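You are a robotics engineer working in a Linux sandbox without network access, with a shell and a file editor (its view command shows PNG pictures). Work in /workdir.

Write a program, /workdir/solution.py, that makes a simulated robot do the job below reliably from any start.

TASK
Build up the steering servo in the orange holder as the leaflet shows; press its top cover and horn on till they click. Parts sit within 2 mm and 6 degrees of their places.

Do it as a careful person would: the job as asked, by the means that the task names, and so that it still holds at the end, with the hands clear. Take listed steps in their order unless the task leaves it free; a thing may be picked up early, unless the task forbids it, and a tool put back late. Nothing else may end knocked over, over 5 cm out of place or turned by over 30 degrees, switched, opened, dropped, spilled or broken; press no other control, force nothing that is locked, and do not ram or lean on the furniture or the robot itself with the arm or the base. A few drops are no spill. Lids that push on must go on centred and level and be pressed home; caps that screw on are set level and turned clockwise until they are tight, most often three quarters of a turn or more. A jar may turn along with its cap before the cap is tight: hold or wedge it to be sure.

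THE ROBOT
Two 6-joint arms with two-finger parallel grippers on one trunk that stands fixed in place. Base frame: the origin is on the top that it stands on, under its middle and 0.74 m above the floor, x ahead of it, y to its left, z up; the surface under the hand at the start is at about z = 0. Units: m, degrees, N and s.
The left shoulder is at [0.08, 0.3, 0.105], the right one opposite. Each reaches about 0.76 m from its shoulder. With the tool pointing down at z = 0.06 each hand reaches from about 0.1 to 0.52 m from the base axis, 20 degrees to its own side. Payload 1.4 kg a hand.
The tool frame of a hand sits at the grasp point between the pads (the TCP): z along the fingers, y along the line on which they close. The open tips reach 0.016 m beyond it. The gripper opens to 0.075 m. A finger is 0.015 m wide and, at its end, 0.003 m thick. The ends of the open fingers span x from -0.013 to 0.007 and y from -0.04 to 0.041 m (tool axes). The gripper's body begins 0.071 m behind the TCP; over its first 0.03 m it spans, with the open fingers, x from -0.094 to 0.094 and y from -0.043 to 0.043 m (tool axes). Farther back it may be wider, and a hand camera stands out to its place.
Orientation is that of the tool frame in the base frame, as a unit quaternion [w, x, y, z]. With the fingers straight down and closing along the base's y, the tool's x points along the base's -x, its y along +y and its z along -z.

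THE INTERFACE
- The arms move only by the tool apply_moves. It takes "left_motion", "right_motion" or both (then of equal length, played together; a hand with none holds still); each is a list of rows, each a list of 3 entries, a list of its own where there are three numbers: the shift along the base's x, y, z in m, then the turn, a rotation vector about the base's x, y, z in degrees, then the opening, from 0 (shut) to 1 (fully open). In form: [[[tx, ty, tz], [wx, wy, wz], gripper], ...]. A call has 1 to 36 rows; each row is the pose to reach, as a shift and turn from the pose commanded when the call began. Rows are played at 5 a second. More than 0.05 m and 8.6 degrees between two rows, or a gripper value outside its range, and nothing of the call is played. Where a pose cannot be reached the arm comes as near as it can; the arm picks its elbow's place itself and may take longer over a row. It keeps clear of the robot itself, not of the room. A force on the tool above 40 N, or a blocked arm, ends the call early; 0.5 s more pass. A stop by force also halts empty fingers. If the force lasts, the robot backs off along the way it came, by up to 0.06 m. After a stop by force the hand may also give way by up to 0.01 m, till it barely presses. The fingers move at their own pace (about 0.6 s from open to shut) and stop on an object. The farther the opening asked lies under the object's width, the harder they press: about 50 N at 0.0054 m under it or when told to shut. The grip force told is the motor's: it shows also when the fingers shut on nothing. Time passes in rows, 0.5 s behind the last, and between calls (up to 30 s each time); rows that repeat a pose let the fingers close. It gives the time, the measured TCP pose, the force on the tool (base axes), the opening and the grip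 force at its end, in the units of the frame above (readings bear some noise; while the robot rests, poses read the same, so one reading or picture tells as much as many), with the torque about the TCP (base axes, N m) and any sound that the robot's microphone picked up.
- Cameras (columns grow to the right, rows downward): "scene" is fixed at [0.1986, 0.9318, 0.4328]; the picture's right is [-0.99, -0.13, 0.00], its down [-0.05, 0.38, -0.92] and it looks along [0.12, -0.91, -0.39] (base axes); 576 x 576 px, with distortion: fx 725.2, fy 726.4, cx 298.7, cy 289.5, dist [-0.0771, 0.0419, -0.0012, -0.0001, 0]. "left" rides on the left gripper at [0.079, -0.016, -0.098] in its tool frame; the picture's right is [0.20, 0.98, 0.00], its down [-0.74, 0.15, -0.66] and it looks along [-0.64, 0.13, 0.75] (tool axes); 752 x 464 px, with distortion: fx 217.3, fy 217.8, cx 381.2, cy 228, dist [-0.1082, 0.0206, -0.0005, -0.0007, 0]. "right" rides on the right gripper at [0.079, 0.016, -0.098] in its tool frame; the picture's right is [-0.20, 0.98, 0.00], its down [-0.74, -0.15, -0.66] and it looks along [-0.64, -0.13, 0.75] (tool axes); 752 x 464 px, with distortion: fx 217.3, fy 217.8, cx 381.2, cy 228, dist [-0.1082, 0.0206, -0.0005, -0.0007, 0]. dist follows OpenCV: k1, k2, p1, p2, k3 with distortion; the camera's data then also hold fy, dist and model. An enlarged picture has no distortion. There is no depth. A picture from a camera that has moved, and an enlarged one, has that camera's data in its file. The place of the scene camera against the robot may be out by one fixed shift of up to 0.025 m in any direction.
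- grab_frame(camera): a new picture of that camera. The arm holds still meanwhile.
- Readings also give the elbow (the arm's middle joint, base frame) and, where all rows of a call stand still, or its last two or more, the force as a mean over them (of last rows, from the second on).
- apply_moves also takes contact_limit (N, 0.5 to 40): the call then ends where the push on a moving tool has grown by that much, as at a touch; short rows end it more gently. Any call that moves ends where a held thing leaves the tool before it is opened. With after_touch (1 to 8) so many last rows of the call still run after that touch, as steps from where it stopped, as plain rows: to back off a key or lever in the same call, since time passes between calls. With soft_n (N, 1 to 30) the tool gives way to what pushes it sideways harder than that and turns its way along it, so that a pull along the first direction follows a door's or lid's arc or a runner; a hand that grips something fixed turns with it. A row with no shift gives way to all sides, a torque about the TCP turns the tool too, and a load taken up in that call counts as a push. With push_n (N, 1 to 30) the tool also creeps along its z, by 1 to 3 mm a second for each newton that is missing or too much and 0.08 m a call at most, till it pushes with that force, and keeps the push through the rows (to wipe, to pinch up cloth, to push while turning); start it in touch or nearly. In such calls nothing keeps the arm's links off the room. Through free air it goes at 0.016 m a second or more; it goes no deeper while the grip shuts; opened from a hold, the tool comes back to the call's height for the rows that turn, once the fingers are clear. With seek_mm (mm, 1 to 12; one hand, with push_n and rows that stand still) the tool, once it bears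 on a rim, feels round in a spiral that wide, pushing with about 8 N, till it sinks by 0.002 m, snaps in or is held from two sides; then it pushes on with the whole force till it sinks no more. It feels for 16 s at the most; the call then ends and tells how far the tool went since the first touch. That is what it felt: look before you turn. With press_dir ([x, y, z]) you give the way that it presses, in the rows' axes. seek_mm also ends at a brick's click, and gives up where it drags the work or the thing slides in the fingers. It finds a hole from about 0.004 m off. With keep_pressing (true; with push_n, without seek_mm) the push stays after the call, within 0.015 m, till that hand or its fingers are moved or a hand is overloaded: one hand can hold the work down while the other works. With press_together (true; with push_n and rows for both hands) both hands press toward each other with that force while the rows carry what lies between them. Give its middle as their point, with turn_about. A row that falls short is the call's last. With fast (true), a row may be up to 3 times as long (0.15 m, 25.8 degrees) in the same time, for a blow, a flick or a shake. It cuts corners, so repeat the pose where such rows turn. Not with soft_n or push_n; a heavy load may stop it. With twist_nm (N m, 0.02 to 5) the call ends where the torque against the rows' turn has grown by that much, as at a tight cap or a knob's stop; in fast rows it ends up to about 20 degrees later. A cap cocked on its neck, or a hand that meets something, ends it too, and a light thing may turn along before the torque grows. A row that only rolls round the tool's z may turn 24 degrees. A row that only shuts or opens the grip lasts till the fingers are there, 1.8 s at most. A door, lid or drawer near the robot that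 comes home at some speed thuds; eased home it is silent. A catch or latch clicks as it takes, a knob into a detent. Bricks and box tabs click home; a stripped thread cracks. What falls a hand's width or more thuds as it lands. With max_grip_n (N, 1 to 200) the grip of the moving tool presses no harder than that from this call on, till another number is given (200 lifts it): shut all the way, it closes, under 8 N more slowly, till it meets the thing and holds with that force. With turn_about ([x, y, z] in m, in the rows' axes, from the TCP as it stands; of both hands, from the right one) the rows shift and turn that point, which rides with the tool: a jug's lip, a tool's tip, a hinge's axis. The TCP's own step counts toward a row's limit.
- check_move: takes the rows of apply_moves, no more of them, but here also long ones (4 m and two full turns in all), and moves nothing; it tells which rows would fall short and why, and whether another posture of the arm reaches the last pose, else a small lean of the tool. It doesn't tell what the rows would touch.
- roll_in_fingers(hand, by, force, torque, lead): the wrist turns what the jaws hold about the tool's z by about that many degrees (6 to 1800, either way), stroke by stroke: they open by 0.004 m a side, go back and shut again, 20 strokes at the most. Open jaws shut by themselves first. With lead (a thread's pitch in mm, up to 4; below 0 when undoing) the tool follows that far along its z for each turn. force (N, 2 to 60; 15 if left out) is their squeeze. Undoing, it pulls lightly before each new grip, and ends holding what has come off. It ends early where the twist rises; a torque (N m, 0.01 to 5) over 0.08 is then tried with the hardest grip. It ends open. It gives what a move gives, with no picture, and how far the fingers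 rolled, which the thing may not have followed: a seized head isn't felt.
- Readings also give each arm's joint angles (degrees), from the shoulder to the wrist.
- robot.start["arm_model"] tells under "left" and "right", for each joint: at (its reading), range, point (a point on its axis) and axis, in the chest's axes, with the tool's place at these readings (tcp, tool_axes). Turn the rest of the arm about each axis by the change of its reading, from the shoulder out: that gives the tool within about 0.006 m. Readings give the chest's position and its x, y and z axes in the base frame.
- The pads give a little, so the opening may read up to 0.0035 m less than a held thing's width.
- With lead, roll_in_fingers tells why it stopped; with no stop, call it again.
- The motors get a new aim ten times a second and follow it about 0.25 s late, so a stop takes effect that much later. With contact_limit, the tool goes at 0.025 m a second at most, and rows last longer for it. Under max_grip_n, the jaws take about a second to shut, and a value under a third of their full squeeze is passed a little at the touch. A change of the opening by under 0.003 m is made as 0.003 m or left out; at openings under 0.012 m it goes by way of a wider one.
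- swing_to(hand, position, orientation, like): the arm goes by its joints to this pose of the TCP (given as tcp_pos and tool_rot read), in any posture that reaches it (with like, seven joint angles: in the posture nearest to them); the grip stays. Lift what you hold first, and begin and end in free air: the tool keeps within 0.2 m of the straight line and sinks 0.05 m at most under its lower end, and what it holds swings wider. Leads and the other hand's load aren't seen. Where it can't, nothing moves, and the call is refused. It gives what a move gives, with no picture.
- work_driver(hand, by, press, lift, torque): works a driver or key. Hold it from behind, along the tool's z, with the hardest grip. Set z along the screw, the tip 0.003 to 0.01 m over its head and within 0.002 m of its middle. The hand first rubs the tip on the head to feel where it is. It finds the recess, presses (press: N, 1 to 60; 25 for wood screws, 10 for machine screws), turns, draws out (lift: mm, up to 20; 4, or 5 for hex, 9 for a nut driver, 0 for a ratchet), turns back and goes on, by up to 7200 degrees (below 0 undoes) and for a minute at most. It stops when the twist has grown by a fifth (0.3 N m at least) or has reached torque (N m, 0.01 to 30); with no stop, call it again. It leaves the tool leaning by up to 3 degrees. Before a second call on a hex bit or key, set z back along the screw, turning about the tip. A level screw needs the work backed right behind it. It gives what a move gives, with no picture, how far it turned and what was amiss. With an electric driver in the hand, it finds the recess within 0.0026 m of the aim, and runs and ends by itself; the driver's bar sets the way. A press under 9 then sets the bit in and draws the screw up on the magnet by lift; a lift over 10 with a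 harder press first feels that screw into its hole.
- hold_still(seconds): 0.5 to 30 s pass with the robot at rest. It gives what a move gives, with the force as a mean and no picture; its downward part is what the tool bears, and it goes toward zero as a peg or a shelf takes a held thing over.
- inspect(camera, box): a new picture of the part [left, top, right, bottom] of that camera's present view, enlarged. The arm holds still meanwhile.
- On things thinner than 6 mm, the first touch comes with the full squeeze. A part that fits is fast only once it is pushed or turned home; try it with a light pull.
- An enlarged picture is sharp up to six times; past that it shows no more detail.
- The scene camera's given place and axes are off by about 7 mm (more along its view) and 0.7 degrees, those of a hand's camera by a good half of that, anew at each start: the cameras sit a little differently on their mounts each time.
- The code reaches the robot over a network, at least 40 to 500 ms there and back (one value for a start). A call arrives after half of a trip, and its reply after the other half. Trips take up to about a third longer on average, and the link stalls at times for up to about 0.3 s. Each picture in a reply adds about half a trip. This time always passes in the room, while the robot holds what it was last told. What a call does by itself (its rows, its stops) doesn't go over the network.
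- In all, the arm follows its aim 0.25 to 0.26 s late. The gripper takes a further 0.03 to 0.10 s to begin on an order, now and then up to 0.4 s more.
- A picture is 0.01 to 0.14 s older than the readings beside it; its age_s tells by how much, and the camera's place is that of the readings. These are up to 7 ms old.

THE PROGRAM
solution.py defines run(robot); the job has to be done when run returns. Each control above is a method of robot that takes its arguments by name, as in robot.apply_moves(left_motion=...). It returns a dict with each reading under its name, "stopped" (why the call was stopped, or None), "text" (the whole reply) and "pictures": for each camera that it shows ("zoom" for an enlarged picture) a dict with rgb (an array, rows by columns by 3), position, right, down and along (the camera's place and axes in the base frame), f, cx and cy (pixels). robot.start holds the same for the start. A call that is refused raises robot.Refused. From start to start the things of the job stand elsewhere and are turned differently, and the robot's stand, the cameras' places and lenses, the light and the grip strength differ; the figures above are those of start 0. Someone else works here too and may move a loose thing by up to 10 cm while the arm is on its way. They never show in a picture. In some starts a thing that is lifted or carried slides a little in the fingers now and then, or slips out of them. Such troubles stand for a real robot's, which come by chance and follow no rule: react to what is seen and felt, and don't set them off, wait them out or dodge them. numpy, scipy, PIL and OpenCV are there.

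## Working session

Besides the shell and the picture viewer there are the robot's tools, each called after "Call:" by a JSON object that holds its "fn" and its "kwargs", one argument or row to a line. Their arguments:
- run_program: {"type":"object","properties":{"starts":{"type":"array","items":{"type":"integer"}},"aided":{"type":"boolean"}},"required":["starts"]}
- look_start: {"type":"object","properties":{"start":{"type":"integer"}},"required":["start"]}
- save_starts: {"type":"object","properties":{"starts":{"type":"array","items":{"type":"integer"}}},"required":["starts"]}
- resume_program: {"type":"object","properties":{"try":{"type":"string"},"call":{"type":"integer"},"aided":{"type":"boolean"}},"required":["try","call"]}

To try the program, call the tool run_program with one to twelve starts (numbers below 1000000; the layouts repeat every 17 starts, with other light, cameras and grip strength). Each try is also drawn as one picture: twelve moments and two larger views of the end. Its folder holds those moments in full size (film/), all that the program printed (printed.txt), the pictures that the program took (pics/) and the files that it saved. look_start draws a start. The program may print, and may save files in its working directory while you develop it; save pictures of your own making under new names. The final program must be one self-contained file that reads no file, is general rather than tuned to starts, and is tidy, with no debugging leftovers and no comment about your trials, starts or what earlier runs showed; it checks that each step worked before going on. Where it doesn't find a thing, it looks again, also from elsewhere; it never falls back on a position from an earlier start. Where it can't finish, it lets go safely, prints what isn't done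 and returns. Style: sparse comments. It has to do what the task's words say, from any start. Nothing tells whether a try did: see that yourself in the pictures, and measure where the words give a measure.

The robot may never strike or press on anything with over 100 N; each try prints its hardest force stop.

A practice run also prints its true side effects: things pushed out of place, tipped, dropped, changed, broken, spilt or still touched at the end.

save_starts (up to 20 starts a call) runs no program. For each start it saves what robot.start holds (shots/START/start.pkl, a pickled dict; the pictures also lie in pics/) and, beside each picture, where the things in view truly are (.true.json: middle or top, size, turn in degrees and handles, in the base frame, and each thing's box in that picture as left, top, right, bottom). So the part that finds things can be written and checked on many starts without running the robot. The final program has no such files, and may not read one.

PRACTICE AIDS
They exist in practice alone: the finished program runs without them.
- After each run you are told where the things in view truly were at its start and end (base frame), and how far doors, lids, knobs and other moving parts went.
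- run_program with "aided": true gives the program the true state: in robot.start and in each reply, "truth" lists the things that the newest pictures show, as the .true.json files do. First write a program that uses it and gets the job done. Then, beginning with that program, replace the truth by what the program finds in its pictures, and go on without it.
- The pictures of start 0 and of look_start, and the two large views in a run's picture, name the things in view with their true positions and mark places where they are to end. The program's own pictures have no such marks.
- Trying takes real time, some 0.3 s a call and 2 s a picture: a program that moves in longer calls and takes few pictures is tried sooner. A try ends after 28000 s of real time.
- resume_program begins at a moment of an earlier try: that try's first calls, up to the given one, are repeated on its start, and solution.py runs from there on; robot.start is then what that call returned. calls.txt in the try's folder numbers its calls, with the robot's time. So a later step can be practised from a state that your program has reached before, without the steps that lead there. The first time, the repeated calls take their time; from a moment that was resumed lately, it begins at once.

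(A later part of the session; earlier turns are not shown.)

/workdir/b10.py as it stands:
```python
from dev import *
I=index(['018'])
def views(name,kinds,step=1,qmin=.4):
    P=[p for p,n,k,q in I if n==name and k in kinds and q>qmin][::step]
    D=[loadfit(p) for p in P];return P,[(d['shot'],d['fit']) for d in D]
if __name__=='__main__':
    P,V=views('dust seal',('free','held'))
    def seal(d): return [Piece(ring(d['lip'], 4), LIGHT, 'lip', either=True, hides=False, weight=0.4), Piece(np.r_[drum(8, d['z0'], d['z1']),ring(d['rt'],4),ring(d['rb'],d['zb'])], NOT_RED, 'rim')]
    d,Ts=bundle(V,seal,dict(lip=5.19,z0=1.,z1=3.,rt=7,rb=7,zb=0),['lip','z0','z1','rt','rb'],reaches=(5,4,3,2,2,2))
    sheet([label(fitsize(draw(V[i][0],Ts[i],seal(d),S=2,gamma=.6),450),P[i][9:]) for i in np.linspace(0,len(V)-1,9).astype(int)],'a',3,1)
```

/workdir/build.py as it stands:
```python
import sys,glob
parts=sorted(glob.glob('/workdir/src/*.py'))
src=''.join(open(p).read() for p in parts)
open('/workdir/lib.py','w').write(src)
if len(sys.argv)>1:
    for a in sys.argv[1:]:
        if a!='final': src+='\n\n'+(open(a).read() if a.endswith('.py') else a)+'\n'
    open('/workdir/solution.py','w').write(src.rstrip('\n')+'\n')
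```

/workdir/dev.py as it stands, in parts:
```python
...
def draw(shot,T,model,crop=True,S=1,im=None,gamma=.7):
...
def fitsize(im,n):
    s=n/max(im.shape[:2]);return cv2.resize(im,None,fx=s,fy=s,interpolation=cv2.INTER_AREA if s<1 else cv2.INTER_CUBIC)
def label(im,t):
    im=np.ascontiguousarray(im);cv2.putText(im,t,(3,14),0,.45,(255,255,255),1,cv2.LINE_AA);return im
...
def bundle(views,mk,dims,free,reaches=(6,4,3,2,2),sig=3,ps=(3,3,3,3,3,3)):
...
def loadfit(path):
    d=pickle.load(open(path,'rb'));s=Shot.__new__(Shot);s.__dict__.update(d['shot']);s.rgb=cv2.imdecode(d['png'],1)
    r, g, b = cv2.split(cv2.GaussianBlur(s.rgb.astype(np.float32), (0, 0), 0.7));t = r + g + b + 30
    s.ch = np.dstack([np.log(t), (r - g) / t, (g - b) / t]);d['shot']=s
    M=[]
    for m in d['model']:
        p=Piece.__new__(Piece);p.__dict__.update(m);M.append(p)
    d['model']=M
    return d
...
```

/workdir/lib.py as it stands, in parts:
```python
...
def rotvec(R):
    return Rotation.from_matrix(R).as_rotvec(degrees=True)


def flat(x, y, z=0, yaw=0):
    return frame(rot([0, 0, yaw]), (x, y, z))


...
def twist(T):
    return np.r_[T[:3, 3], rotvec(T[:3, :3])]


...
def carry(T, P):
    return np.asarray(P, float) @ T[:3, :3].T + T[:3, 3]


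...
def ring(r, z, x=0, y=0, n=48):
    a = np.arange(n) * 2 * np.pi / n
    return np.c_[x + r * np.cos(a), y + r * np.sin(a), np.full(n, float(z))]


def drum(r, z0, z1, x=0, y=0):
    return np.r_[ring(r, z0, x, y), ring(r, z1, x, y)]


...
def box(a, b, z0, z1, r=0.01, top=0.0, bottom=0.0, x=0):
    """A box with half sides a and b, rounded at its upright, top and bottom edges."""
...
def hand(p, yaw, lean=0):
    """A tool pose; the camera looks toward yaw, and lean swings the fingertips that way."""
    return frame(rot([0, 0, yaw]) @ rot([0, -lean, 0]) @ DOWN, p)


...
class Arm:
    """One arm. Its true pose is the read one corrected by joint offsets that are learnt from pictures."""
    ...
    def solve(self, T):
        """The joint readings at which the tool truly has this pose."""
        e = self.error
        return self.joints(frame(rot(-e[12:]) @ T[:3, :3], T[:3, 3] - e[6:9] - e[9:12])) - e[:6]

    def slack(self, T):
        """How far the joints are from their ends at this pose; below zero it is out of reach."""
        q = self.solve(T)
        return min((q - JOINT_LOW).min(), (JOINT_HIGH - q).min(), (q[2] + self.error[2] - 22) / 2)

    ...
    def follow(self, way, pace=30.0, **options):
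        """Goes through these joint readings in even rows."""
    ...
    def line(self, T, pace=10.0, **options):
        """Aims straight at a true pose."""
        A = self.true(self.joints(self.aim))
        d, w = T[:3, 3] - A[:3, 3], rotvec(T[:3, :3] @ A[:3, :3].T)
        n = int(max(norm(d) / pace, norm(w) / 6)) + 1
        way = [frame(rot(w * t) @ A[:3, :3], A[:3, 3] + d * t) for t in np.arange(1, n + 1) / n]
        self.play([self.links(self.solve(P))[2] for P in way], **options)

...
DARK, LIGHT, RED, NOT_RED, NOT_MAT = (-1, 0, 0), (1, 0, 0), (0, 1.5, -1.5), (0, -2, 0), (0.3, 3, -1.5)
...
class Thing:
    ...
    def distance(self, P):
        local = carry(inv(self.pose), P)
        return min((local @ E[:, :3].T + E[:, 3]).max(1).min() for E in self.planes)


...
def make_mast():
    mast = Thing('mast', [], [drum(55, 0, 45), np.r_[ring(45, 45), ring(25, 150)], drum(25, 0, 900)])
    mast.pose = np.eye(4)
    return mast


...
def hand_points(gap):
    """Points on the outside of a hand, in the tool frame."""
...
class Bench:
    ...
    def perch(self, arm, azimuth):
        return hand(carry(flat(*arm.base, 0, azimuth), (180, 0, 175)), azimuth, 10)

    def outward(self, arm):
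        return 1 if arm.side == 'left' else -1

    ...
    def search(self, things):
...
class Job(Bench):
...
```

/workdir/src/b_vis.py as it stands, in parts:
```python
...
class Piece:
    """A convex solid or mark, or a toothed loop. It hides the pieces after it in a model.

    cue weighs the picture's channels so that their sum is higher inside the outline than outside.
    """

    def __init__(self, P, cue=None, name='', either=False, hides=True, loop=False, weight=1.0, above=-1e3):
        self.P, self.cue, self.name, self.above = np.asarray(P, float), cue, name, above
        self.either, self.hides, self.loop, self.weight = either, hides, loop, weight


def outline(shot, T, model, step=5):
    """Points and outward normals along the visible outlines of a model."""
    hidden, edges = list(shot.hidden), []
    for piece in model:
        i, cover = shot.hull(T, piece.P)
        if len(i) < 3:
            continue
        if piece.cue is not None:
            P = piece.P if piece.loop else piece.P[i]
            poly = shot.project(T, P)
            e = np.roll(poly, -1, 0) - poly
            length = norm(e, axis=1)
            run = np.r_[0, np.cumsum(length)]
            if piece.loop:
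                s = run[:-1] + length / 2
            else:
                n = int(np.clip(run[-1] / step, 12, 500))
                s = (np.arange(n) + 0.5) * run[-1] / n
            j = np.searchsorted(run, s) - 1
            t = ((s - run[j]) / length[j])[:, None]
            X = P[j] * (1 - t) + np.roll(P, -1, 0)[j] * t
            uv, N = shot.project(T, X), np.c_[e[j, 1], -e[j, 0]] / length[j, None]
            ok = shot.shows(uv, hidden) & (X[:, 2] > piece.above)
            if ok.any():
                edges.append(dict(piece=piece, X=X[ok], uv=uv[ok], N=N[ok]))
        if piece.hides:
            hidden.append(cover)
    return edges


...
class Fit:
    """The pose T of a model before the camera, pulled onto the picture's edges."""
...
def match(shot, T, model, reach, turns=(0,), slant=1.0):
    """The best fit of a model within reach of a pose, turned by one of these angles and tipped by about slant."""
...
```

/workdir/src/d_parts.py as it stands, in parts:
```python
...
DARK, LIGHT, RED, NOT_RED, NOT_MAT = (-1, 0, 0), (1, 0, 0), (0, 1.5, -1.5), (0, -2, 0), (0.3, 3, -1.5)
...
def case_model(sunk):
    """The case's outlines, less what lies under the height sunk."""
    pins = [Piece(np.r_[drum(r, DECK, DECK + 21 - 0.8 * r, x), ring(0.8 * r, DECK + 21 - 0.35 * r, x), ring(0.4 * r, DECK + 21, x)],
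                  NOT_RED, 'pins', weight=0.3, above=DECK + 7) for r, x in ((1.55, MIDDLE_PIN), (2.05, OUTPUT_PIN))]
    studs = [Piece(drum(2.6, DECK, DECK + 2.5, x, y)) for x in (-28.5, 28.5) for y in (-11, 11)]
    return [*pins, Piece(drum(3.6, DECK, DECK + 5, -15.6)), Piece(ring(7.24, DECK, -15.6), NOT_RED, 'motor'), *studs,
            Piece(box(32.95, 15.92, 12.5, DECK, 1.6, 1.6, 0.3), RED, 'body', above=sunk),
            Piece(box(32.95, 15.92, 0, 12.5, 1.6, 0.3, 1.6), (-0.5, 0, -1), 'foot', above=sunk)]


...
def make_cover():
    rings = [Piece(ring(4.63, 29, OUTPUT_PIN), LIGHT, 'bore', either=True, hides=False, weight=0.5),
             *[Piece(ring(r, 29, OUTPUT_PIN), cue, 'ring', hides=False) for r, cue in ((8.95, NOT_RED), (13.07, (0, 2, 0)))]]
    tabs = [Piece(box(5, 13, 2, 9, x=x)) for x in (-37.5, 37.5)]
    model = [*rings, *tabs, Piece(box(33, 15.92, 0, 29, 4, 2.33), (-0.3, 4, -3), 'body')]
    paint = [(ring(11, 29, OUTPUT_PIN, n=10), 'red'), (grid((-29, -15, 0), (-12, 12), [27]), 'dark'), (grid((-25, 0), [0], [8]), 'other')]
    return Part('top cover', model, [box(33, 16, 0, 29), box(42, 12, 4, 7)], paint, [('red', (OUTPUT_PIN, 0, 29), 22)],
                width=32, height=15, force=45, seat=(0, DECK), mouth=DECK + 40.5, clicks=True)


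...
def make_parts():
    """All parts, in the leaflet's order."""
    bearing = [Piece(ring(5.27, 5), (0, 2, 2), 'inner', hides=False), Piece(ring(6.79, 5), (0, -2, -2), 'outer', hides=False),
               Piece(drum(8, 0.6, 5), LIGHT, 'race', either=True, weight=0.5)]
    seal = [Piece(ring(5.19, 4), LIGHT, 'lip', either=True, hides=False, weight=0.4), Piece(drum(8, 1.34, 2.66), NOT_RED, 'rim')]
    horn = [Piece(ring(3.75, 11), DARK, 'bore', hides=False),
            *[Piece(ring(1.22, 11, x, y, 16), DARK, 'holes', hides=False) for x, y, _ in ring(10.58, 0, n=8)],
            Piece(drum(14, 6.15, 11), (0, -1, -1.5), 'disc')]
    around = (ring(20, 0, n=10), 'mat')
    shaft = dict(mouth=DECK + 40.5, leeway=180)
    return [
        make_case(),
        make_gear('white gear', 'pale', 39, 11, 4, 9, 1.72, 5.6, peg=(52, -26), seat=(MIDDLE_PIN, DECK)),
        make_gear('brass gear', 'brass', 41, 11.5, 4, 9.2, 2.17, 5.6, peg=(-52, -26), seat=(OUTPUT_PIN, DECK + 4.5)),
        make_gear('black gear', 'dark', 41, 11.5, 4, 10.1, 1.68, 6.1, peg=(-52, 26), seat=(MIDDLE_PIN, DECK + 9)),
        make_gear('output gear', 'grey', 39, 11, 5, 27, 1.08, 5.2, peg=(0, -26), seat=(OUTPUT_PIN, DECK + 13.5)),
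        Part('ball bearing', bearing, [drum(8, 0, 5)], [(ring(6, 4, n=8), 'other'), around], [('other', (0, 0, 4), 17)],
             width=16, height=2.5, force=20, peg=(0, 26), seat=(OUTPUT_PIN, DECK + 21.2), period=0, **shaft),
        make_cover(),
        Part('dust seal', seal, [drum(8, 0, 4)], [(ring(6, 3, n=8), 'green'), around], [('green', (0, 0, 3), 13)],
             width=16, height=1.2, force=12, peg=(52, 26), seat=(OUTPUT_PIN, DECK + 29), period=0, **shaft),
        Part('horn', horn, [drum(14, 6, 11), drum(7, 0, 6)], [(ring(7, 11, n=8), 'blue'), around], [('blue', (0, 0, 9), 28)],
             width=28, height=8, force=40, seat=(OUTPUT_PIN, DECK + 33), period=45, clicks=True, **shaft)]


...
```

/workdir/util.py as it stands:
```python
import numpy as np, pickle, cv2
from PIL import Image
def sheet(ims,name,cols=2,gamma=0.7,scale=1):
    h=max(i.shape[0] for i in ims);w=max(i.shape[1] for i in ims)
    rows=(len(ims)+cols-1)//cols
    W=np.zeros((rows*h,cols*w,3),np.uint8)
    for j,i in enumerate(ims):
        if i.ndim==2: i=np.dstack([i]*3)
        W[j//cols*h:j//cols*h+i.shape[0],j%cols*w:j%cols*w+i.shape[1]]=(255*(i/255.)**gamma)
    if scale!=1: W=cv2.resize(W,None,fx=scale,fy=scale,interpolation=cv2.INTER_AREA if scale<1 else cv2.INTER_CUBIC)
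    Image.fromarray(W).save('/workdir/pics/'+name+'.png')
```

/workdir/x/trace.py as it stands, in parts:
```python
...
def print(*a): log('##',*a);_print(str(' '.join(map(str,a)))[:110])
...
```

```bash
cd /workdir; sq(){ sed -E 's/ +/ /g' | cut -c1-${1:-130}; }; sed -n '/plan case/,/took/p' runs/018_start10/log.txt | sq; cat > x/probe_body.py <<'E'
import pickle
def run(robot):
    job=Job(robot);out=[];rng=np.random.default_rng(0)
    for arm in job.arms:
        arm.grip=50
        arm.follow([arm.solve(job.perch(arm,0))])
    for arm in job.arms[:1]:
        for k in range(420):
            az=rng.uniform(-125,40)*job.outward(arm);rel=rng.uniform(-105,105);lean=rng.choice([0,10,20,30]);z=rng.choice([16,16,35,135])
            Ts=[hand(carry(flat(*arm.base,0,az),(r,0,z)),az+rel,lean) for r in np.linspace(330,50,36)]
            Ts=[T for T in Ts if arm.slack(T)>1]
            if len(Ts)<3: continue
            rows=[[list((T[:3,3]-arm.aim[:3,3])/1e3),list(rotvec(T[:3,:3]@arm.aim[:3,:3].T)),.6] for T in Ts]
            try: r=robot.check_move(**{arm.side+'_motion':rows})
            except robot.Refused as e: print('ref',e);continue
            out.append((arm.side,az,rel,lean,z,Ts,r['text']))
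            if k<3: print(r['text'][:600],list(r))
    pickle.dump(out,open('probe.pkl','wb'))
E
python3 build.py x/probe_body.py
```

```text
== plan case (229.0,64.1,0.0 yaw -167.3 tilt 0.0) 20.3 left [12.74 20. ] call 28
 l case ok (244.0,67.3,1.0 yaw -165.4 tilt 1.4) f008 q=0.90 n=137 [body:0.92 foot:0.87 motor:0.92 pins:0.57]
 l case NO (241.3,67.8,-2.5 yaw -164.6 tilt 0.1) f009 q=0.02 n=5 [body:0.00 foot:0.11 motor:0.00 pins:0.00]
 ! take the case is not where it was f009 q=0.02 n=5 [body:0.00 foot:0.11 motor:0.00 pins:0.00]
## the case is not where it was
 l case ok (194.6,23.1,-1.5 yaw -164.6 tilt 2.0) f010 q=0.90 n=273 [body:0.98 foot:1.00 motor:0.46 pins:0.12]
== plan case (195.0,21.2,0.0 yaw -164.5 tilt 0.0) 15.8 left [15.47 20. ] call 37
 l case ok (200.2,21.1,0.4 yaw -164.2 tilt 0.7) f011 q=0.88 n=146 [body:0.92 foot:0.88 motor:0.77 pins:0.62]
 l case ok (200.6,20.8,0.9 yaw -163.5 tilt 1.3) f012 q=0.79 n=201 [body:0.82 foot:0.78 motor:0.64 pins:0.55]
 l case ok (200.0,20.5,0.3 yaw -162.6 tilt 0.4) f013 q=0.63 n=152 [body:0.58 foot:0.83 motor:0.64 pins:0.45]
 l case ok (198.4,20.0,0.4 yaw -162.8 tilt 0.3) f014 q=0.63 n=155 [body:0.60 foot:0.78 motor:0.55 pins:0.50]
 l case ok (198.5,20.0,0.0 yaw -162.7 tilt 0.3) f015 q=0.60 n=148 [body:0.56 foot:0.78 motor:0.55 pins:0.52]
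 took [11.26 0. 38.73] gap 31.8 call 50
```

Call:
{"fn": "run_program", "kwargs": {
  "starts": [3]
}}

```text
start 3: the program ran to its end; ended at 129 s after 418 calls; force stops 0; side effects: none; picture: runs/019_start3/film.png
truly, at the start (base frame, m): servo case middle [0.303, -0.019, 0.03], turned 35.0 degrees; servo gear middle [0.424, 0.221, 0.024], turned -130.0 degrees; servo gear middle [0.49, 0.301, 0.025], turned -130.0 degrees; servo gear middle [0.531, 0.268, 0.025], turned -130.0 degrees; output gear middle [0.457, 0.261, 0.034], turned -130.0 degrees; ball bearing middle [0.497, 0.228, 0.023], turned -130.0 degrees; dust seal middle [0.464, 0.188, 0.022], turned -130.0 degrees; servo top cover middle [0.18, 0.179, 0.015], turned 107.0 degrees; servo horn middle [0.185, -0.043, 0.006], turned -156.0 degrees; peg block middle [0.477, 0.245, 0.013], turned -130.0 degrees; notebook middle [0.191, -0.438, 0.007], turned -143.0 degrees; leaflet middle [0.521, -0.047, 0.133], turned -140.0 degrees
truly, at the end (base frame, m): servo case middle [0.303, -0.019, 0.03], turned 35.0 degrees; servo gear middle [0.424, 0.221, 0.024], turned -130.0 degrees; servo gear middle [0.49, 0.301, 0.025], turned -130.0 degrees; servo gear middle [0.531, 0.268, 0.025], turned -130.0 degrees; output gear middle [0.457, 0.261, 0.034], turned -130.0 degrees; ball bearing middle [0.497, 0.228, 0.023], turned -130.0 degrees; dust seal middle [0.464, 0.188, 0.022], turned -130.0 degrees; servo top cover middle [0.18, 0.179, 0.015], turned 107.0 degrees; servo horn middle [0.185, -0.043, 0.006], turned -156.0 degrees; notebook middle [0.191, -0.438, 0.007], turned -143.0 degrees; peg block middle [0.477, 0.245, 0.013], turned -130.0 degrees; leaflet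 middle [0.521, -0.047, 0.133], turned -140.0 degrees
left hand would fall short: row 28, 29, 30, 31, 32, 33, 34, 35, 36 (row 28: the arm would meet the robot's body; short by 0.005 m and 0.0 degrees; no clear posture reaches the last pose from here) ['stopped', 'text', 'left hand would fall short', 'pictures']
left hand would fall short: row 1, 2, 3, 4, 5, 6, 7, 8, 9, 10, 11, 12, 13, 14 (row 1: the arm would meet the robot's body; short by 0.124 m and 15.0 degrees; another posture of the arm reaches the last pose) ['stopped', 'text', 'left hand would fall short', 'pictures']
left hand would fall short: row 28, 29, 30, 31, 32, 33, 34, 35, 36 (row 28: the arm would meet the robot's body; short by 0.009 m and 0.0 degrees; no clear posture reaches the last pose from here) ['stopped', 'text', 'left hand would fall short', 'pictures']
```

```bash
cd /workdir; cat > t6.py <<'E'
from dev import *
D=pickle.load(open('runs/019_start3/probe.pkl','rb'))
base=np.array([80.,300.]);import collections
rows=[]
for side,az,rel,lean,z,Ts,text in D:
    m=re.search(r'short: row ([\d, ]+)\(row \d+: ([^;]*)',text)
    bad=np.zeros(len(Ts),bool)
    if m:
        bad[[int(v)-1 for v in m.group(1).replace(',',' ').split()]]=True
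    good=np.where(~bad)[0]
    if len(good)==0: continue
    rows.append((az,rel,lean,z,Ts[good[-1]],Ts[good[-1]+1] if good[-1]+1<len(Ts) else None,m.group(2) if m else ''))
print(collections.Counter(r[6] for r in rows))
P0=hand_points(45)
out=[]
for az,rel,lean,z,G,B,why in rows:
    def f(T):
        P=carry(T,P0);r=norm(P[:,:2]-base,axis=1);m=norm(P[:,:2],axis=1)
        return norm(T[:2,3]-base),r.min(),P[r.argmin(),2],m.min()
    out.append((az,rel,lean,z,B is not None,*f(G)))
out=np.array(out,float);pickle.dump((rows,out),open('probe.pkl','wb'))
for z in (16,35,135):
  for lean in (0,10,20,30):
    s=out[(out[:,3]==z)&(out[:,2]==lean)&(out[:,7]>0)&(out[:,8]>70)];b=s[s[:,4]==1];b=b[np.argsort(b[:,1])]
    print(z,lean,len(s),' '.join(f'{v[1]:.0f}:{v[5]:.0f}/{v[6]:.0f}' for v in b[::max(1,len(b)//12)]))
E
python3 t6.py
```

```text
Counter({"the arm would meet the robot's body": 296, '': 69})
16 0 38 -99:112/50 -74:96/35 -58:88/33 -39:123/44 -6:162/57 8:136/29 24:102/2 59:99/38 65:158/93 71:104/37 79:154/87 93:103/38 95:119/50
16 10 38 -101:102/34 -87:94/30 -69:147/80 -64:109/46 -51:98/26 -31:153/35 -7:171/45 -1:171/46 13:142/14 17:136/5 46:157/82 61:104/36 88:115/48
16 20 39 -99:106/37 -80:94/28 -54:138/59 -43:112/39 -34:145/29 -25:175/44 -11:184/35 2:175/31 28:158/46 61:159/85 66:108/37 69:102/29 73:160/92
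16 30 48 -87:102/36 -71:106/38 -58:147/69 -43:134/50 -26:181/29 -15:187/25 18:134/6 19:138/7 33:175/65 36:164/65 45:119/42 55:103/24 68:103/27 75:102/32 84:125/59 89:94/28
35 0 20 -102:106/45 -102:104/34 -81:105/39 -71:94/31 -58:98/37 -56:142/63 -38:119/27 -33:135/34 -27:138/38 -26:150/39 4:137/34 14:123/16 39:79/15 68:102/36 72:94/29 76:149/82 76:157/91 82:103/36 98:143/72 99:156/84
35 10 19 -79:106/36 -76:119/50 -63:105/36 -39:119/40 -37:127/37 -37:133/25 -24:162/32 -18:160/28 -17:171/41 -3:166/40 4:159/33 15:141/19 54:106/38 57:106/38 66:103/37 66:109/39 72:123/55 99:154/83 103:102/33
35 20 25 -104:103/35 -57:112/38 -41:145/35 -27:170/34 -13:182/33 16:154/24 19:159/33 24:122/17 33:154/57 48:143/71 57:119/45 80:104/35 101:102/34
35 30 26 -88:104/38 -64:112/33 -62:113/33 -43:150/45 -6:191/32 18:150/12 29:115/28 39:107/14 45:122/43 54:111/32 68:161/90 72:103/33 89:106/40
135 0 17 
135 10 25 -43:70/6 -3:62/2 45:74/2
135 20 29 -10:78/11 -6:87/16 -2:78/6 1:59/15 2:71/17 10:68/4 13:78/9
135 30 20 -15:116/11 -14:110/6 -8:129/9 3:46/5 4:52/9
```

```bash
cd /workdir; cat > t7.py <<'E'
from dev import *
rows,out=pickle.load(open('probe.pkl','rb'))
im=np.full((900,900,3),255,np.uint8);S=1.5
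def px(p): return (int(450+ -(p[1]-220)*S*1),int(620-p[0]*S))
cv2.circle(im,px((80,300)),int(40*S),(0,0,0));cv2.circle(im,px((0,0)),int(25*S),(0,0,0))
for az,rel,lean,z,G,B,why in rows:
    if z>100: continue
    c=(255,0,0) if B is not None else (0,160,0)
    cam=carry(G,(79,-16,-98))
    cv2.line(im,px(G[:3,3]),px(cam),(200,200,200));cv2.circle(im,px(G[:3,3]),3,c,-1);cv2.circle(im,px(cam),3,(0,0,255),-1)
Image.fromarray(im).save('pics/a.png')
E
python3 t7.py; python3 -c "
import pickle;d=pickle.load(open('/workdir/shots/0/start.pkl','rb'));print(d['arm_model']['left'])" | cut -c1-1200
```

```text
{'at': [0.35, 25.7, 0.0, 76.5, 79.01, 89.88, 0.36], 'range': [[-148.0, 173.0], [-88.0, 118.0], [0.0, 0.0], [2.0, 175.0], [-88.0, 88.0], [2.0, 178.0], [-118.0, 118.0]], 'point': [[0.06, 0.3, -0.0409], [0.08, 0.2999, 0.0], [0.08, 0.2999, 0.0], [0.1945, 0.2991, 0.2379], [0.4466, 0.2976, 0.2448], [0.4845, 0.2974, 0.17], [0.4443, 0.2976, 0.1356]], 'axis': [[0.0, 0.0, -1.0], [0.0062, 1.0, 0.0], [0.0, 0.0, 0.0], [0.0062, 1.0, 0.0], [0.0062, 1.0, 0.0], [0.9998, -0.0062, -0.021], [0.021, 0.002, 0.9998]], 'slides': [False, False, False, False, False, False, False], 'tcp': [0.3976, 0.2973, 0.0055], 'tool_axes': [[-0.9998, -0.0001, 0.021], [-0.0001, 1.0, -0.002], [-0.021, -0.002, -0.9998]]}
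```

View /workdir/pics/a.png

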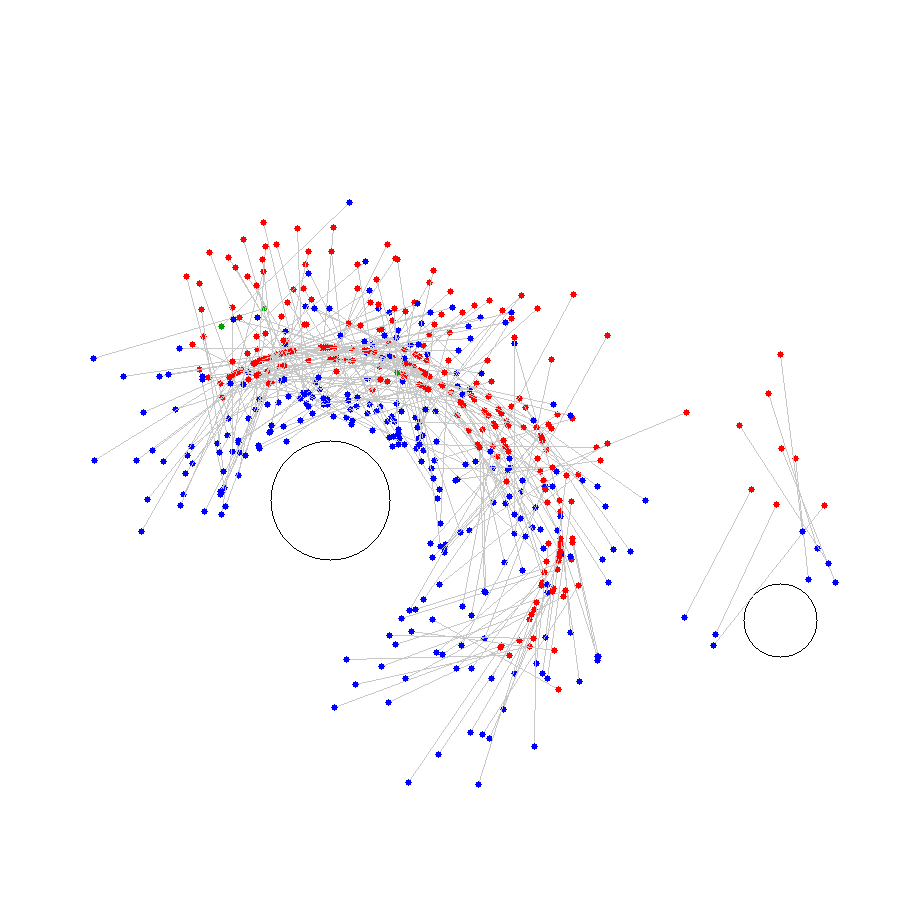

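View /workdir/runs/018_start12/film/01_27s.png

```text
The path /workdir/runs/018_start12/film/01_27s.png does not exist. Please provide a valid path.
```

```bash
cd /workdir; cat > t8.py <<'E'
from dev import *
from scipy.optimize import minimize
rows,out=pickle.load(open('probe.pkl','rb'))
P0=hand_points(45);mast=make_mast()
G=np.array([carry(r[4],P0)-[60,300,0] for r in rows]);isb=np.array([r[5] is not None for r in rows])
B=np.array([carry(r[5],P0)-[60,300,0] for r in rows if r[5] is not None])
md=np.array([mast.distance(b+[60,300,0]) for b in B]);print('mast',np.sort(md)[:14]);B=B[md>40]
def dist(X,p):
    a,b,h,r,H=p
    d1=np.maximum(np.maximum(abs(X[...,0])-a,abs(X[...,1])-b),X[...,2]-h)
    d2=np.maximum(norm(X[...,:2],axis=-1)-r,X[...,2]-H)
    return np.minimum(d1,d2).min(-1)
def cost(p): return 8*np.maximum(dist(B,p),0).mean()+np.maximum(-dist(G,p),0).mean()
for p0 in ([60,100,30,50,170],[50,100,70,40,170]):
    r=minimize(cost,p0,method='Nelder-Mead',options=dict(maxiter=800));print(r.x,r.fun,np.percentile(dist(B,r.x),[0,10,50,90,97,100]),np.percentile(dist(G,r.x),[0,10,50,90,100]))
E
python3 t8.py; ls runs/018_start12/film | head -3
```

```text
mast [-27.99 -25.41 -24.68 -23.67 -23.1  -21.43 -20.01  -7.    16.    16.    27.73  28.75  29.15  29.41]
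[ 57.89 118.33  30.49  50.01 169.57] 6.1922754113186365 [-43.88 -30.23  -7.49  -0.     1.37  10.2 ] [-37.93 -15.74  -0.    15.52 125.44]
[ 28.48  82.55  87.    49.78 169.57] 6.69000606189567 [-43.65 -30.    -7.34  -0.59   1.48  10.43] [-37.7  -20.33  -0.    14.52 161.23]
00_0s.png
01_24s.png
02_47s.png
```

```bash
cd /workdir; python3 - <<'E'
p='src/b_vis.py';s=open(p).read()
s=s.replace('''    cue weighs the picture's channels so that their sum is higher inside the outline than outside.
    """

    def __init__(self, P, cue=None, name='', either=False, hides=True, loop=False, weight=1.0, above=-1e3):
        self.P, self.cue, self.name, self.above = np.asarray(P, float), cue, name, above
        self.either, self.hides, self.loop, self.weight = either, hides, loop, weight
''','''    cue weighs the picture's channels so that their sum is higher inside the outline than outside.
    The sides of a glossy box lose their colour when they are seen nearly edge on.
    """

    def __init__(self, P, cue=None, name='', either=False, hides=True, loop=False, glossy=False, weight=1.0, above=-1e3):
        self.P, self.cue, self.name, self.above = np.asarray(P, float), cue, name, above
        self.either, self.hides, self.loop, self.glossy, self.weight = either, hides, loop, glossy, weight
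''')
s=s.replace('''            if ok.any():
                edges''','''            if piece.glossy:
                eye = inv(T)[:3, 3] - X
                slant = eye * np.sign(X) / norm(eye, axis=1)[:, None]
                ok &= ~((np.abs(X) > piece.P.max(0) - 1.2) & (slant > 0.005) & (slant < 0.2))[:, :2].any(1)
            if ok.any():
                edges''')
open(p,'w').write(s)
p='src/d_parts.py';s=open(p).read()
s=s.replace("RED, 'body', above=sunk)","RED, 'body', glossy=True, above=sunk)").replace("(-0.5, 0, -1), 'foot', above=sunk)","(-0.5, 0, -1), 'foot', glossy=True, above=sunk)")
s=s.replace("(-0.3, 4, -3), 'body')]","(-0.3, 4, -3), 'body', glossy=True)]")
s=s.replace("Piece(drum(8, 1.34, 2.66), NOT_RED, 'rim')]","\n            Piece(np.r_[drum(8, 1.3, 2.85), ring(6.6, 0), ring(6.9, 4)], NOT_RED, 'rim')]").replace("weight=0.4), \n","weight=0.4),\n").replace("ring(5.19, 4)","ring(5.24, 4)")
open(p,'w').write(s)
E
python3 build.py; sed -i 's/p=Piece.__new__(Piece);p.__dict__.update(m)/p=Piece.__new__(Piece);p.glossy=False;p.__dict__.update(m)/' dev.py
cat > b13.py <<'E'
from b10 import *
def test(name,kinds,models,step=1):
    L=[(p,q) for p,n,k,q in I if n==name and k in kinds and q>.35][::step];R={k:[] for k in models}
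    for p,q in L:
        d=loadfit(p)
        for k,m in models.items():
            f=match(d['shot'],d['T'],m,*d['a'],**d['k']) if d['a'][0]<10 else Fit(d['shot'],d['fit'],m,(3,3,3,2,2,3),(6,4,3,2,2))
            R[k].append([f.quality,*twist(inv(d['fit'])@f.T)])
    print(name,kinds,'old',np.percentile([q for p,q in L],[0,5,25,50]))
    for k,v in R.items(): v=np.array(v);print('  ',k,np.percentile(v[:,0],[0,5,25,50]),'sd',v[:,1:].std(0),[L[i][0][9:] for i in np.argsort(v[:,0])[:3]])
    return L,R
if __name__=='__main__':
    parts={p.name:p for p in make_parts()}
    m2=case_model(-1)
    for p in m2:
        if p.name=='pins': p.weight=.6
        if p.name=='motor': p.weight=1.5
    test('case',('free','held'),dict(new=case_model(-1),m2=m2))
    test('top cover',('free','held'),dict(new=parts['top cover'].model))
    test('dust seal',('free','held'),dict(new=parts['dust seal'].model))
E
time python3 b13.py
```

```text
case ('free', 'held') old [0.53 0.67 0.79 0.85]
   new [0.81 0.84 0.91 0.94] sd [0.32 1.   0.88 1.2  0.4  0.34] ['start10/f011.pkl', 'start10/f014.pkl', 'start2/f004.pkl']
   m2 [0.73 0.82 0.88 0.92] sd [0.3  0.99 0.86 1.2  0.4  0.33] ['start7/f009.pkl', 'start10/f014.pkl', 'start10/f011.pkl']
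top cover ('free', 'held') old [0.6  0.73 0.86 0.9 ]
   new [0.48 0.66 0.8  0.9 ] sd [0.5  0.37 0.38 0.26 0.21 0.26] ['start4/f111.pkl', 'start4/f109.pkl', 'start4/f108.pkl']
dust seal ('free', 'held') old [0.44 0.6  0.85 0.92]
   new [0.58 0.9  0.94 0.96] sd [0.29 0.37 0.3  0.64 0.56 0.77] ['start7/f127.pkl', 'start11/f136.pkl', 'start8/f132.pkl']
real	0m9.678s
user	0m8.916s
sys	0m0.951s
```

```bash
cd /workdir; cat > b12.py <<'E'
from b10 import *
P,V=views('top cover',('free','held'),1,.55)
def mk(d):
    rings = [Piece(ring(d['rb'], d['zb'], d['x']), LIGHT, 'bore', either=True, hides=False, weight=0.5),
             Piece(ring(d['ri'], d['zi'], d['x']), NOT_RED, 'inner', hides=False),Piece(ring(d['ro'], 29, d['x']), (0, 2, 0), 'outer', hides=False)]
    tabs = [Piece(box(5, 13, 2, 9, x=x)) for x in (-37.5, 37.5)]
    return [*rings, *tabs, Piece(box(33, d['b'], d['z0'], d['h'], d['r'], d['t']), (-0.3, 4, -3), 'body',glossy=True)]
d,Ts=bundle(V,mk,dict(rb=4.63,zb=29,ri=8.95,zi=29,ro=13.07,x=16,z0=0,b=15.92,h=29,r=4,t=2.33),'rb zb ri zi ro x z0 b h r t'.split(),reaches=(5,4,3,2,2,2,2,2))
sel=[i for i,p in enumerate(P) if p[9:] in('start4/f109.pkl','start4/f111.pkl','start10/f113.pkl','start8/f103.pkl')]
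sheet([label(fitsize(draw(V[i][0],Ts[i],mk(d),S=3,gamma=.6),700),P[i][9:]) for i in sel[:4]],'a',4,1)
E
python3 b12.py
```

```text
rb=4.66(0.01) zb=28.88(0.01) ri=8.94(0.01) zi=28.78(0.01) ro=13.04(0.01) x=16.11(0.01) z0=-0.24(0.04) b=15.77(0.01) h=28.18(0.03) r=3.84(0.03) t=1.38(0.06)
body:0.84/0.42 bore:0.87/0.28 inner:0.82/0.42 outer:0.97/0.23
```

View /workdir/pics/a.png

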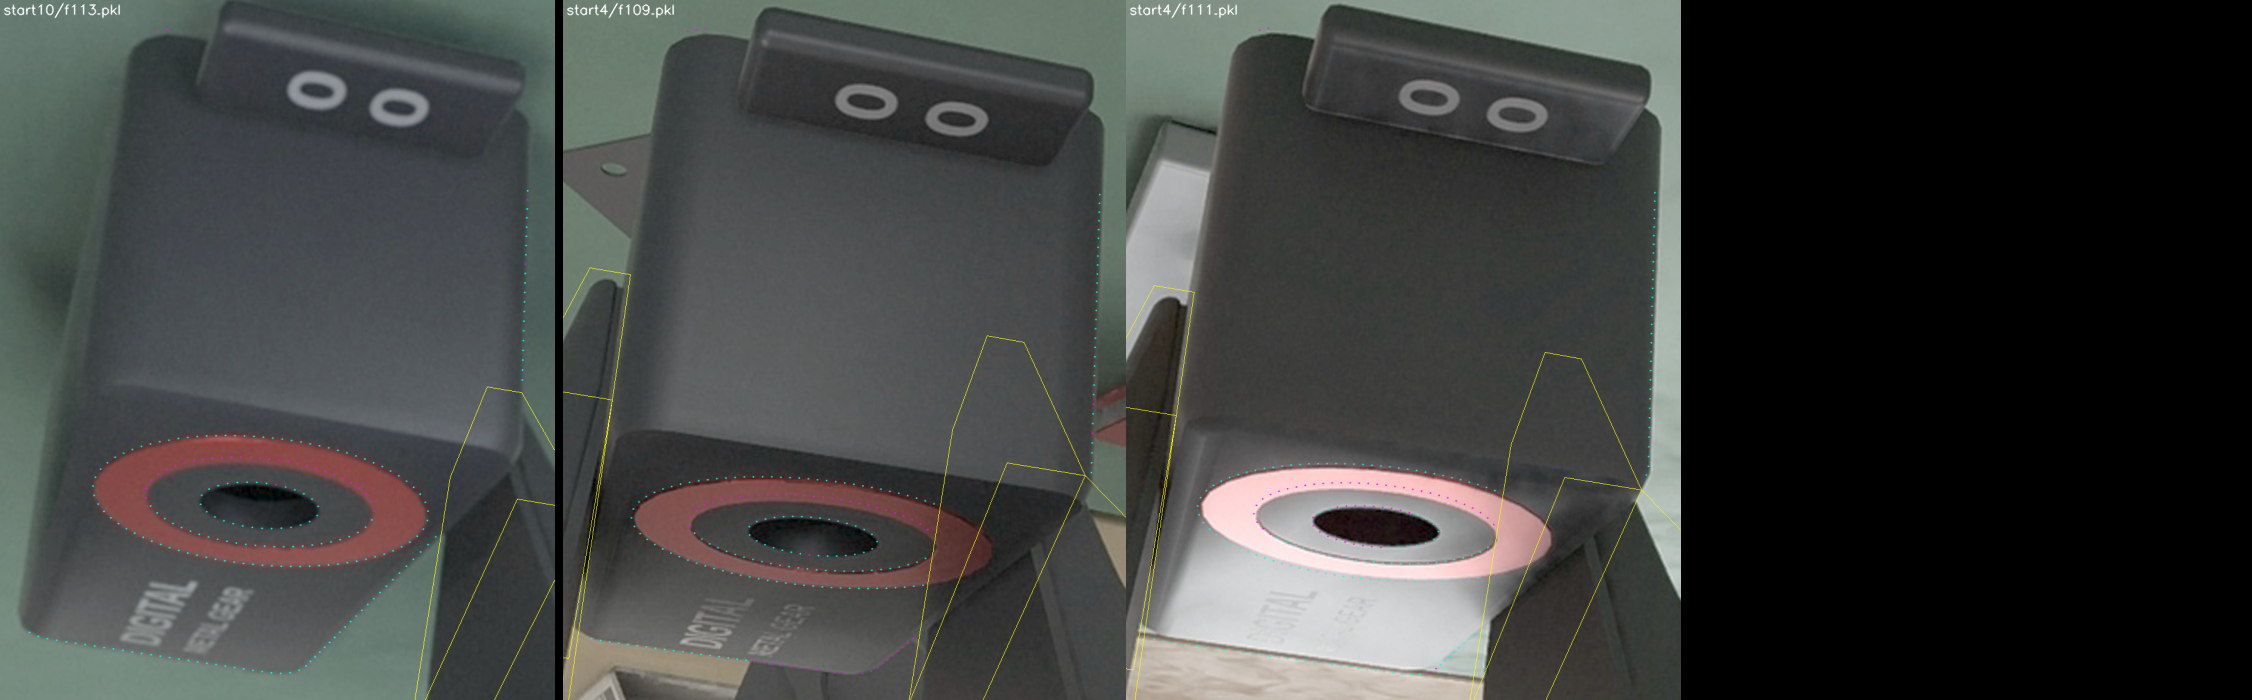

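```bash
cd /workdir; cat > t9.py <<'E'
from dev import *
class R:
    start=pickle.load(open('shots/0/start.pkl','rb'))
a=Arm(R,'left')
for z in (16,35,75,110,135,160):
    print(z,' '.join(f'{r}:'+str(next((l for l in range(0,60,2) if a.slack(hand((60+r,300,z),0,l))>7),'-')) for r in range(300,601,30)))
E
python3 t9.py; grep -h "== plan" runs/018_start*/log.txt | sed -E 's/== plan ([a-z ]*) \(.*\[ *[-0-9.]+ +([0-9]+).*/\1 \2/' | sort | uniq -c | awk '{printf "%s; ",$0}' | sed -E 's/ +/ /g'
```

```text
16 300:0 330:0 360:0 390:0 420:0 450:0 480:6 510:14 540:20 570:26 600:34
35 300:0 330:0 360:0 390:0 420:0 450:2 480:8 510:14 540:22 570:28 600:34
75 300:0 330:0 360:0 390:0 420:2 450:6 480:12 510:18 540:26 570:32 600:38
110 300:0 330:0 360:0 390:4 420:8 450:10 480:16 510:22 540:28 570:36 600:42
135 300:0 330:2 360:4 390:8 420:10 450:14 480:20 510:26 540:32 570:38 600:44
160 300:6 330:8 360:10 390:12 420:14 450:18 480:22 510:28 540:34 570:40 600:46
 1 ball bearing 0; 4 ball bearing 10; 4 ball bearing 20; 3 ball bearing 30; 1 black gear 0; 3 black gear 10; 4 black gear 20; 3 black gear 30; 1 black gear 38; 2 brass gear 0; 3 brass gear 10; 4 brass gear 20; 2 brass gear 30; 1 brass gear 38; 7 case 0; 4 case 10; 4 case 20; 2 case 30; 2 dust seal 0; 5 dust seal 10; 3 dust seal 20; 1 dust seal 30; 1 horn 0; 3 horn 10; 2 horn 20; 3 horn 38; 2 output gear 0; 5 output gear 10; 4 output gear 20; 1 output gear 30; 5 top cover 0; 5 top cover 10; 1 top cover 20; 3 top cover 30; 2 white gear 0; 6 white gear 10; 4 white gear 20; 
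```

```bash
cd /workdir; cat > b12.py <<'E'
from b10 import *
P,V=views('top cover',('free','held'),1,.55)
def mk(d):
    rings = [Piece(ring(d['rb'], d['zb'], 16), LIGHT, 'bore', either=True, hides=False, weight=0.5),
             Piece(ring(d['ri'], d['zi'], 16), NOT_RED, 'inner', hides=False,weight=.5),Piece(drum(d['ro'], d['zo'],d['zt'], 16), (0, 2, 0), 'outer', hides=False)]
    tabs = [Piece(box(5, 13, 2, 9, x=x)) for x in (-37.5, 37.5)]
    body=Piece(box(33, d['b'], 0, d['h'], d['r'], d['t']), (-0.3, 4, -3), 'body',glossy=True)
    eyes=[Piece(ring(d['re'],d['ze'],sx*d['xe'],sy*d['ye'],16),LIGHT,'eyes',hides=False,weight=d['w']) for sx in(-1,1) for sy in(-1,1)]
    inner=Piece(box(33,16,0,28,4))
    return [*rings, *tabs, body] if d['w']==0 else [*rings,inner,*eyes]
d0=dict(rb=4.65,zb=28.9,ri=8.95,zi=28.8,ro=13.0,zo=28.6,zt=29.1,b=15.8,h=28.4,r=4,t=1.6,re=2.4,ze=7,xe=38,ye=3.3,w=0)
d,Ts=bundle(V,mk,d0,'rb zb ri zi ro zo b h r t'.split(),reaches=(5,4,3,2,2,2))
V=[(s,T) for (s,_),T in zip(V,Ts)];d['w']=1
d,T2=bundle(V,mk,d,'re ze xe ye'.split(),reaches=(12,10,8,6,5,4,3,2,2),ps=(.02,)*6)
sel=[i for i,p in enumerate(P) if p[9:] in('start4/f109.pkl','start2/f113.pkl','start10/f113.pkl','start8/f103.pkl')]+[0,20]
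sheet([label(fitsize(draw(V[i][0],T2[i],mk(d),S=2,gamma=.6),450),P[i][9:]) for i in sel[:4]],'a',4,1)
E
python3 b12.py
```

```text
rb=4.66(0.01) zb=28.83(0.01) ri=8.94(0.01) zi=28.74(0.01) ro=12.94(0.01) zo=28.72(0.02) b=15.76(0.01) h=28.66(0.04) r=3.94(0.03) t=2.14(0.06)
body:0.85/0.42 bore:0.88/0.27 inner:0.83/0.41 outer:0.98/0.22
re=2.05(0.01) ze=6.07(0.03) xe=38.07(0.02) ye=3.00(0.01)
bore:0.88/0.26 eyes:0.80/0.62 inner:0.83/0.41 outer:0.98/0.22
```

View /workdir/pics/a.png

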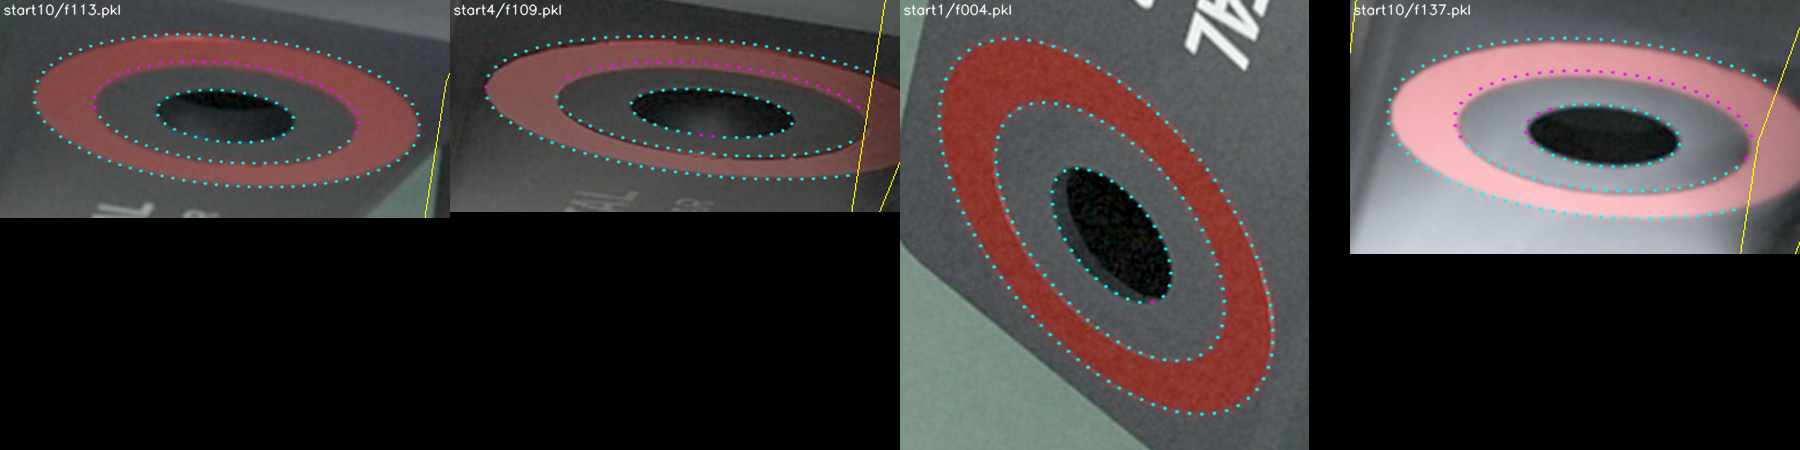

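```bash
cd /workdir; cat > b14.py <<'E'
from b13 import *
def cover(glossy,eyes,wi=.4):
    rings = [Piece(ring(4.66, 28.85, 16), LIGHT, 'bore', either=True, hides=False, weight=0.5),
             Piece(ring(8.94, 28.8, 16), NOT_RED, 'inner', hides=False,weight=wi),Piece(drum(12.94, 28.7,29.1, 16), (0, 2, 0), 'outer', hides=False)]
    tabs = [Piece(box(5, 13, 2, 9, x=x)) for x in (-37.5, 37.5)]
    return [*rings, *tabs, Piece(box(33, 15.8, 0, 28.7, 4, 2.1), (-0.3, 4, -3), 'body',glossy=glossy,weight=.7)]
L,R=test('top cover',('free','held'),dict(g=cover(1,0),n=cover(0,0)))
for k,v in R.items():
    v=np.array(v);print(k,np.abs(v[:,1:]).max(0))
def bearing(w,z0): return [Piece(ring(5.29, 5), (0, 2, 2), 'inner', hides=False), Piece(ring(6.77, 5), (0, -2, -2), 'outer', hides=False),
               Piece(np.r_[drum(8, z0,4.4),ring(7.5,5)], LIGHT, 'race', either=True, weight=w)]
def bearing2(w,z0): return [Piece(ring(5.29, 5), (0, 2, 2), 'inner', hides=False), Piece(ring(6.77, 5), (0, -2, -2), 'outer', hides=False),
               Piece(drum(8, z0,5), LIGHT, 'race', either=True, weight=w)]
L,R=test('ball bearing',('free','held','seated'),dict(a=bearing(.3,.6),b=bearing2(.3,.6),c=bearing2(.1,.6)))
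E
python3 b14.py
```

```text
top cover ('free', 'held') old [0.6  0.73 0.86 0.9 ]
   g [0.68 0.77 0.87 0.91] sd [0.57 0.23 0.41 0.23 0.29 0.23] ['start7/f109.pkl', 'start4/f111.pkl', 'start10/f108.pkl']
   n [0.68 0.77 0.82 0.87] sd [0.38 0.19 0.38 0.21 0.26 0.18] ['start7/f109.pkl', 'start4/f111.pkl', 'start10/f108.pkl']
g [1.96 0.82 1.69 0.84 0.99 0.63]
n [1.06 0.82 1.42 1.08 0.99 0.53]
ball bearing ('free', 'held', 'seated') old [0.56 0.64 0.7  0.77]
   a [0.63 0.69 0.75 0.8 ] sd [0.3  0.13 0.21 0.41 0.21 0.64] ['start7/f087.pkl', 'start7/f092.pkl', 'start7/f090.pkl']
   b [0.54 0.7  0.75 0.79] sd [0.28 0.14 0.19 0.3  0.19 0.63] ['start6/f095.pkl', 'start7/f092.pkl', 'start7/f087.pkl']
   c [0.59 0.66 0.74 0.81] sd [0.43 0.2  0.28 0.37 0.24 0.69] ['start7/f092.pkl', 'start7/f090.pkl', 'start7/f087.pkl']
```

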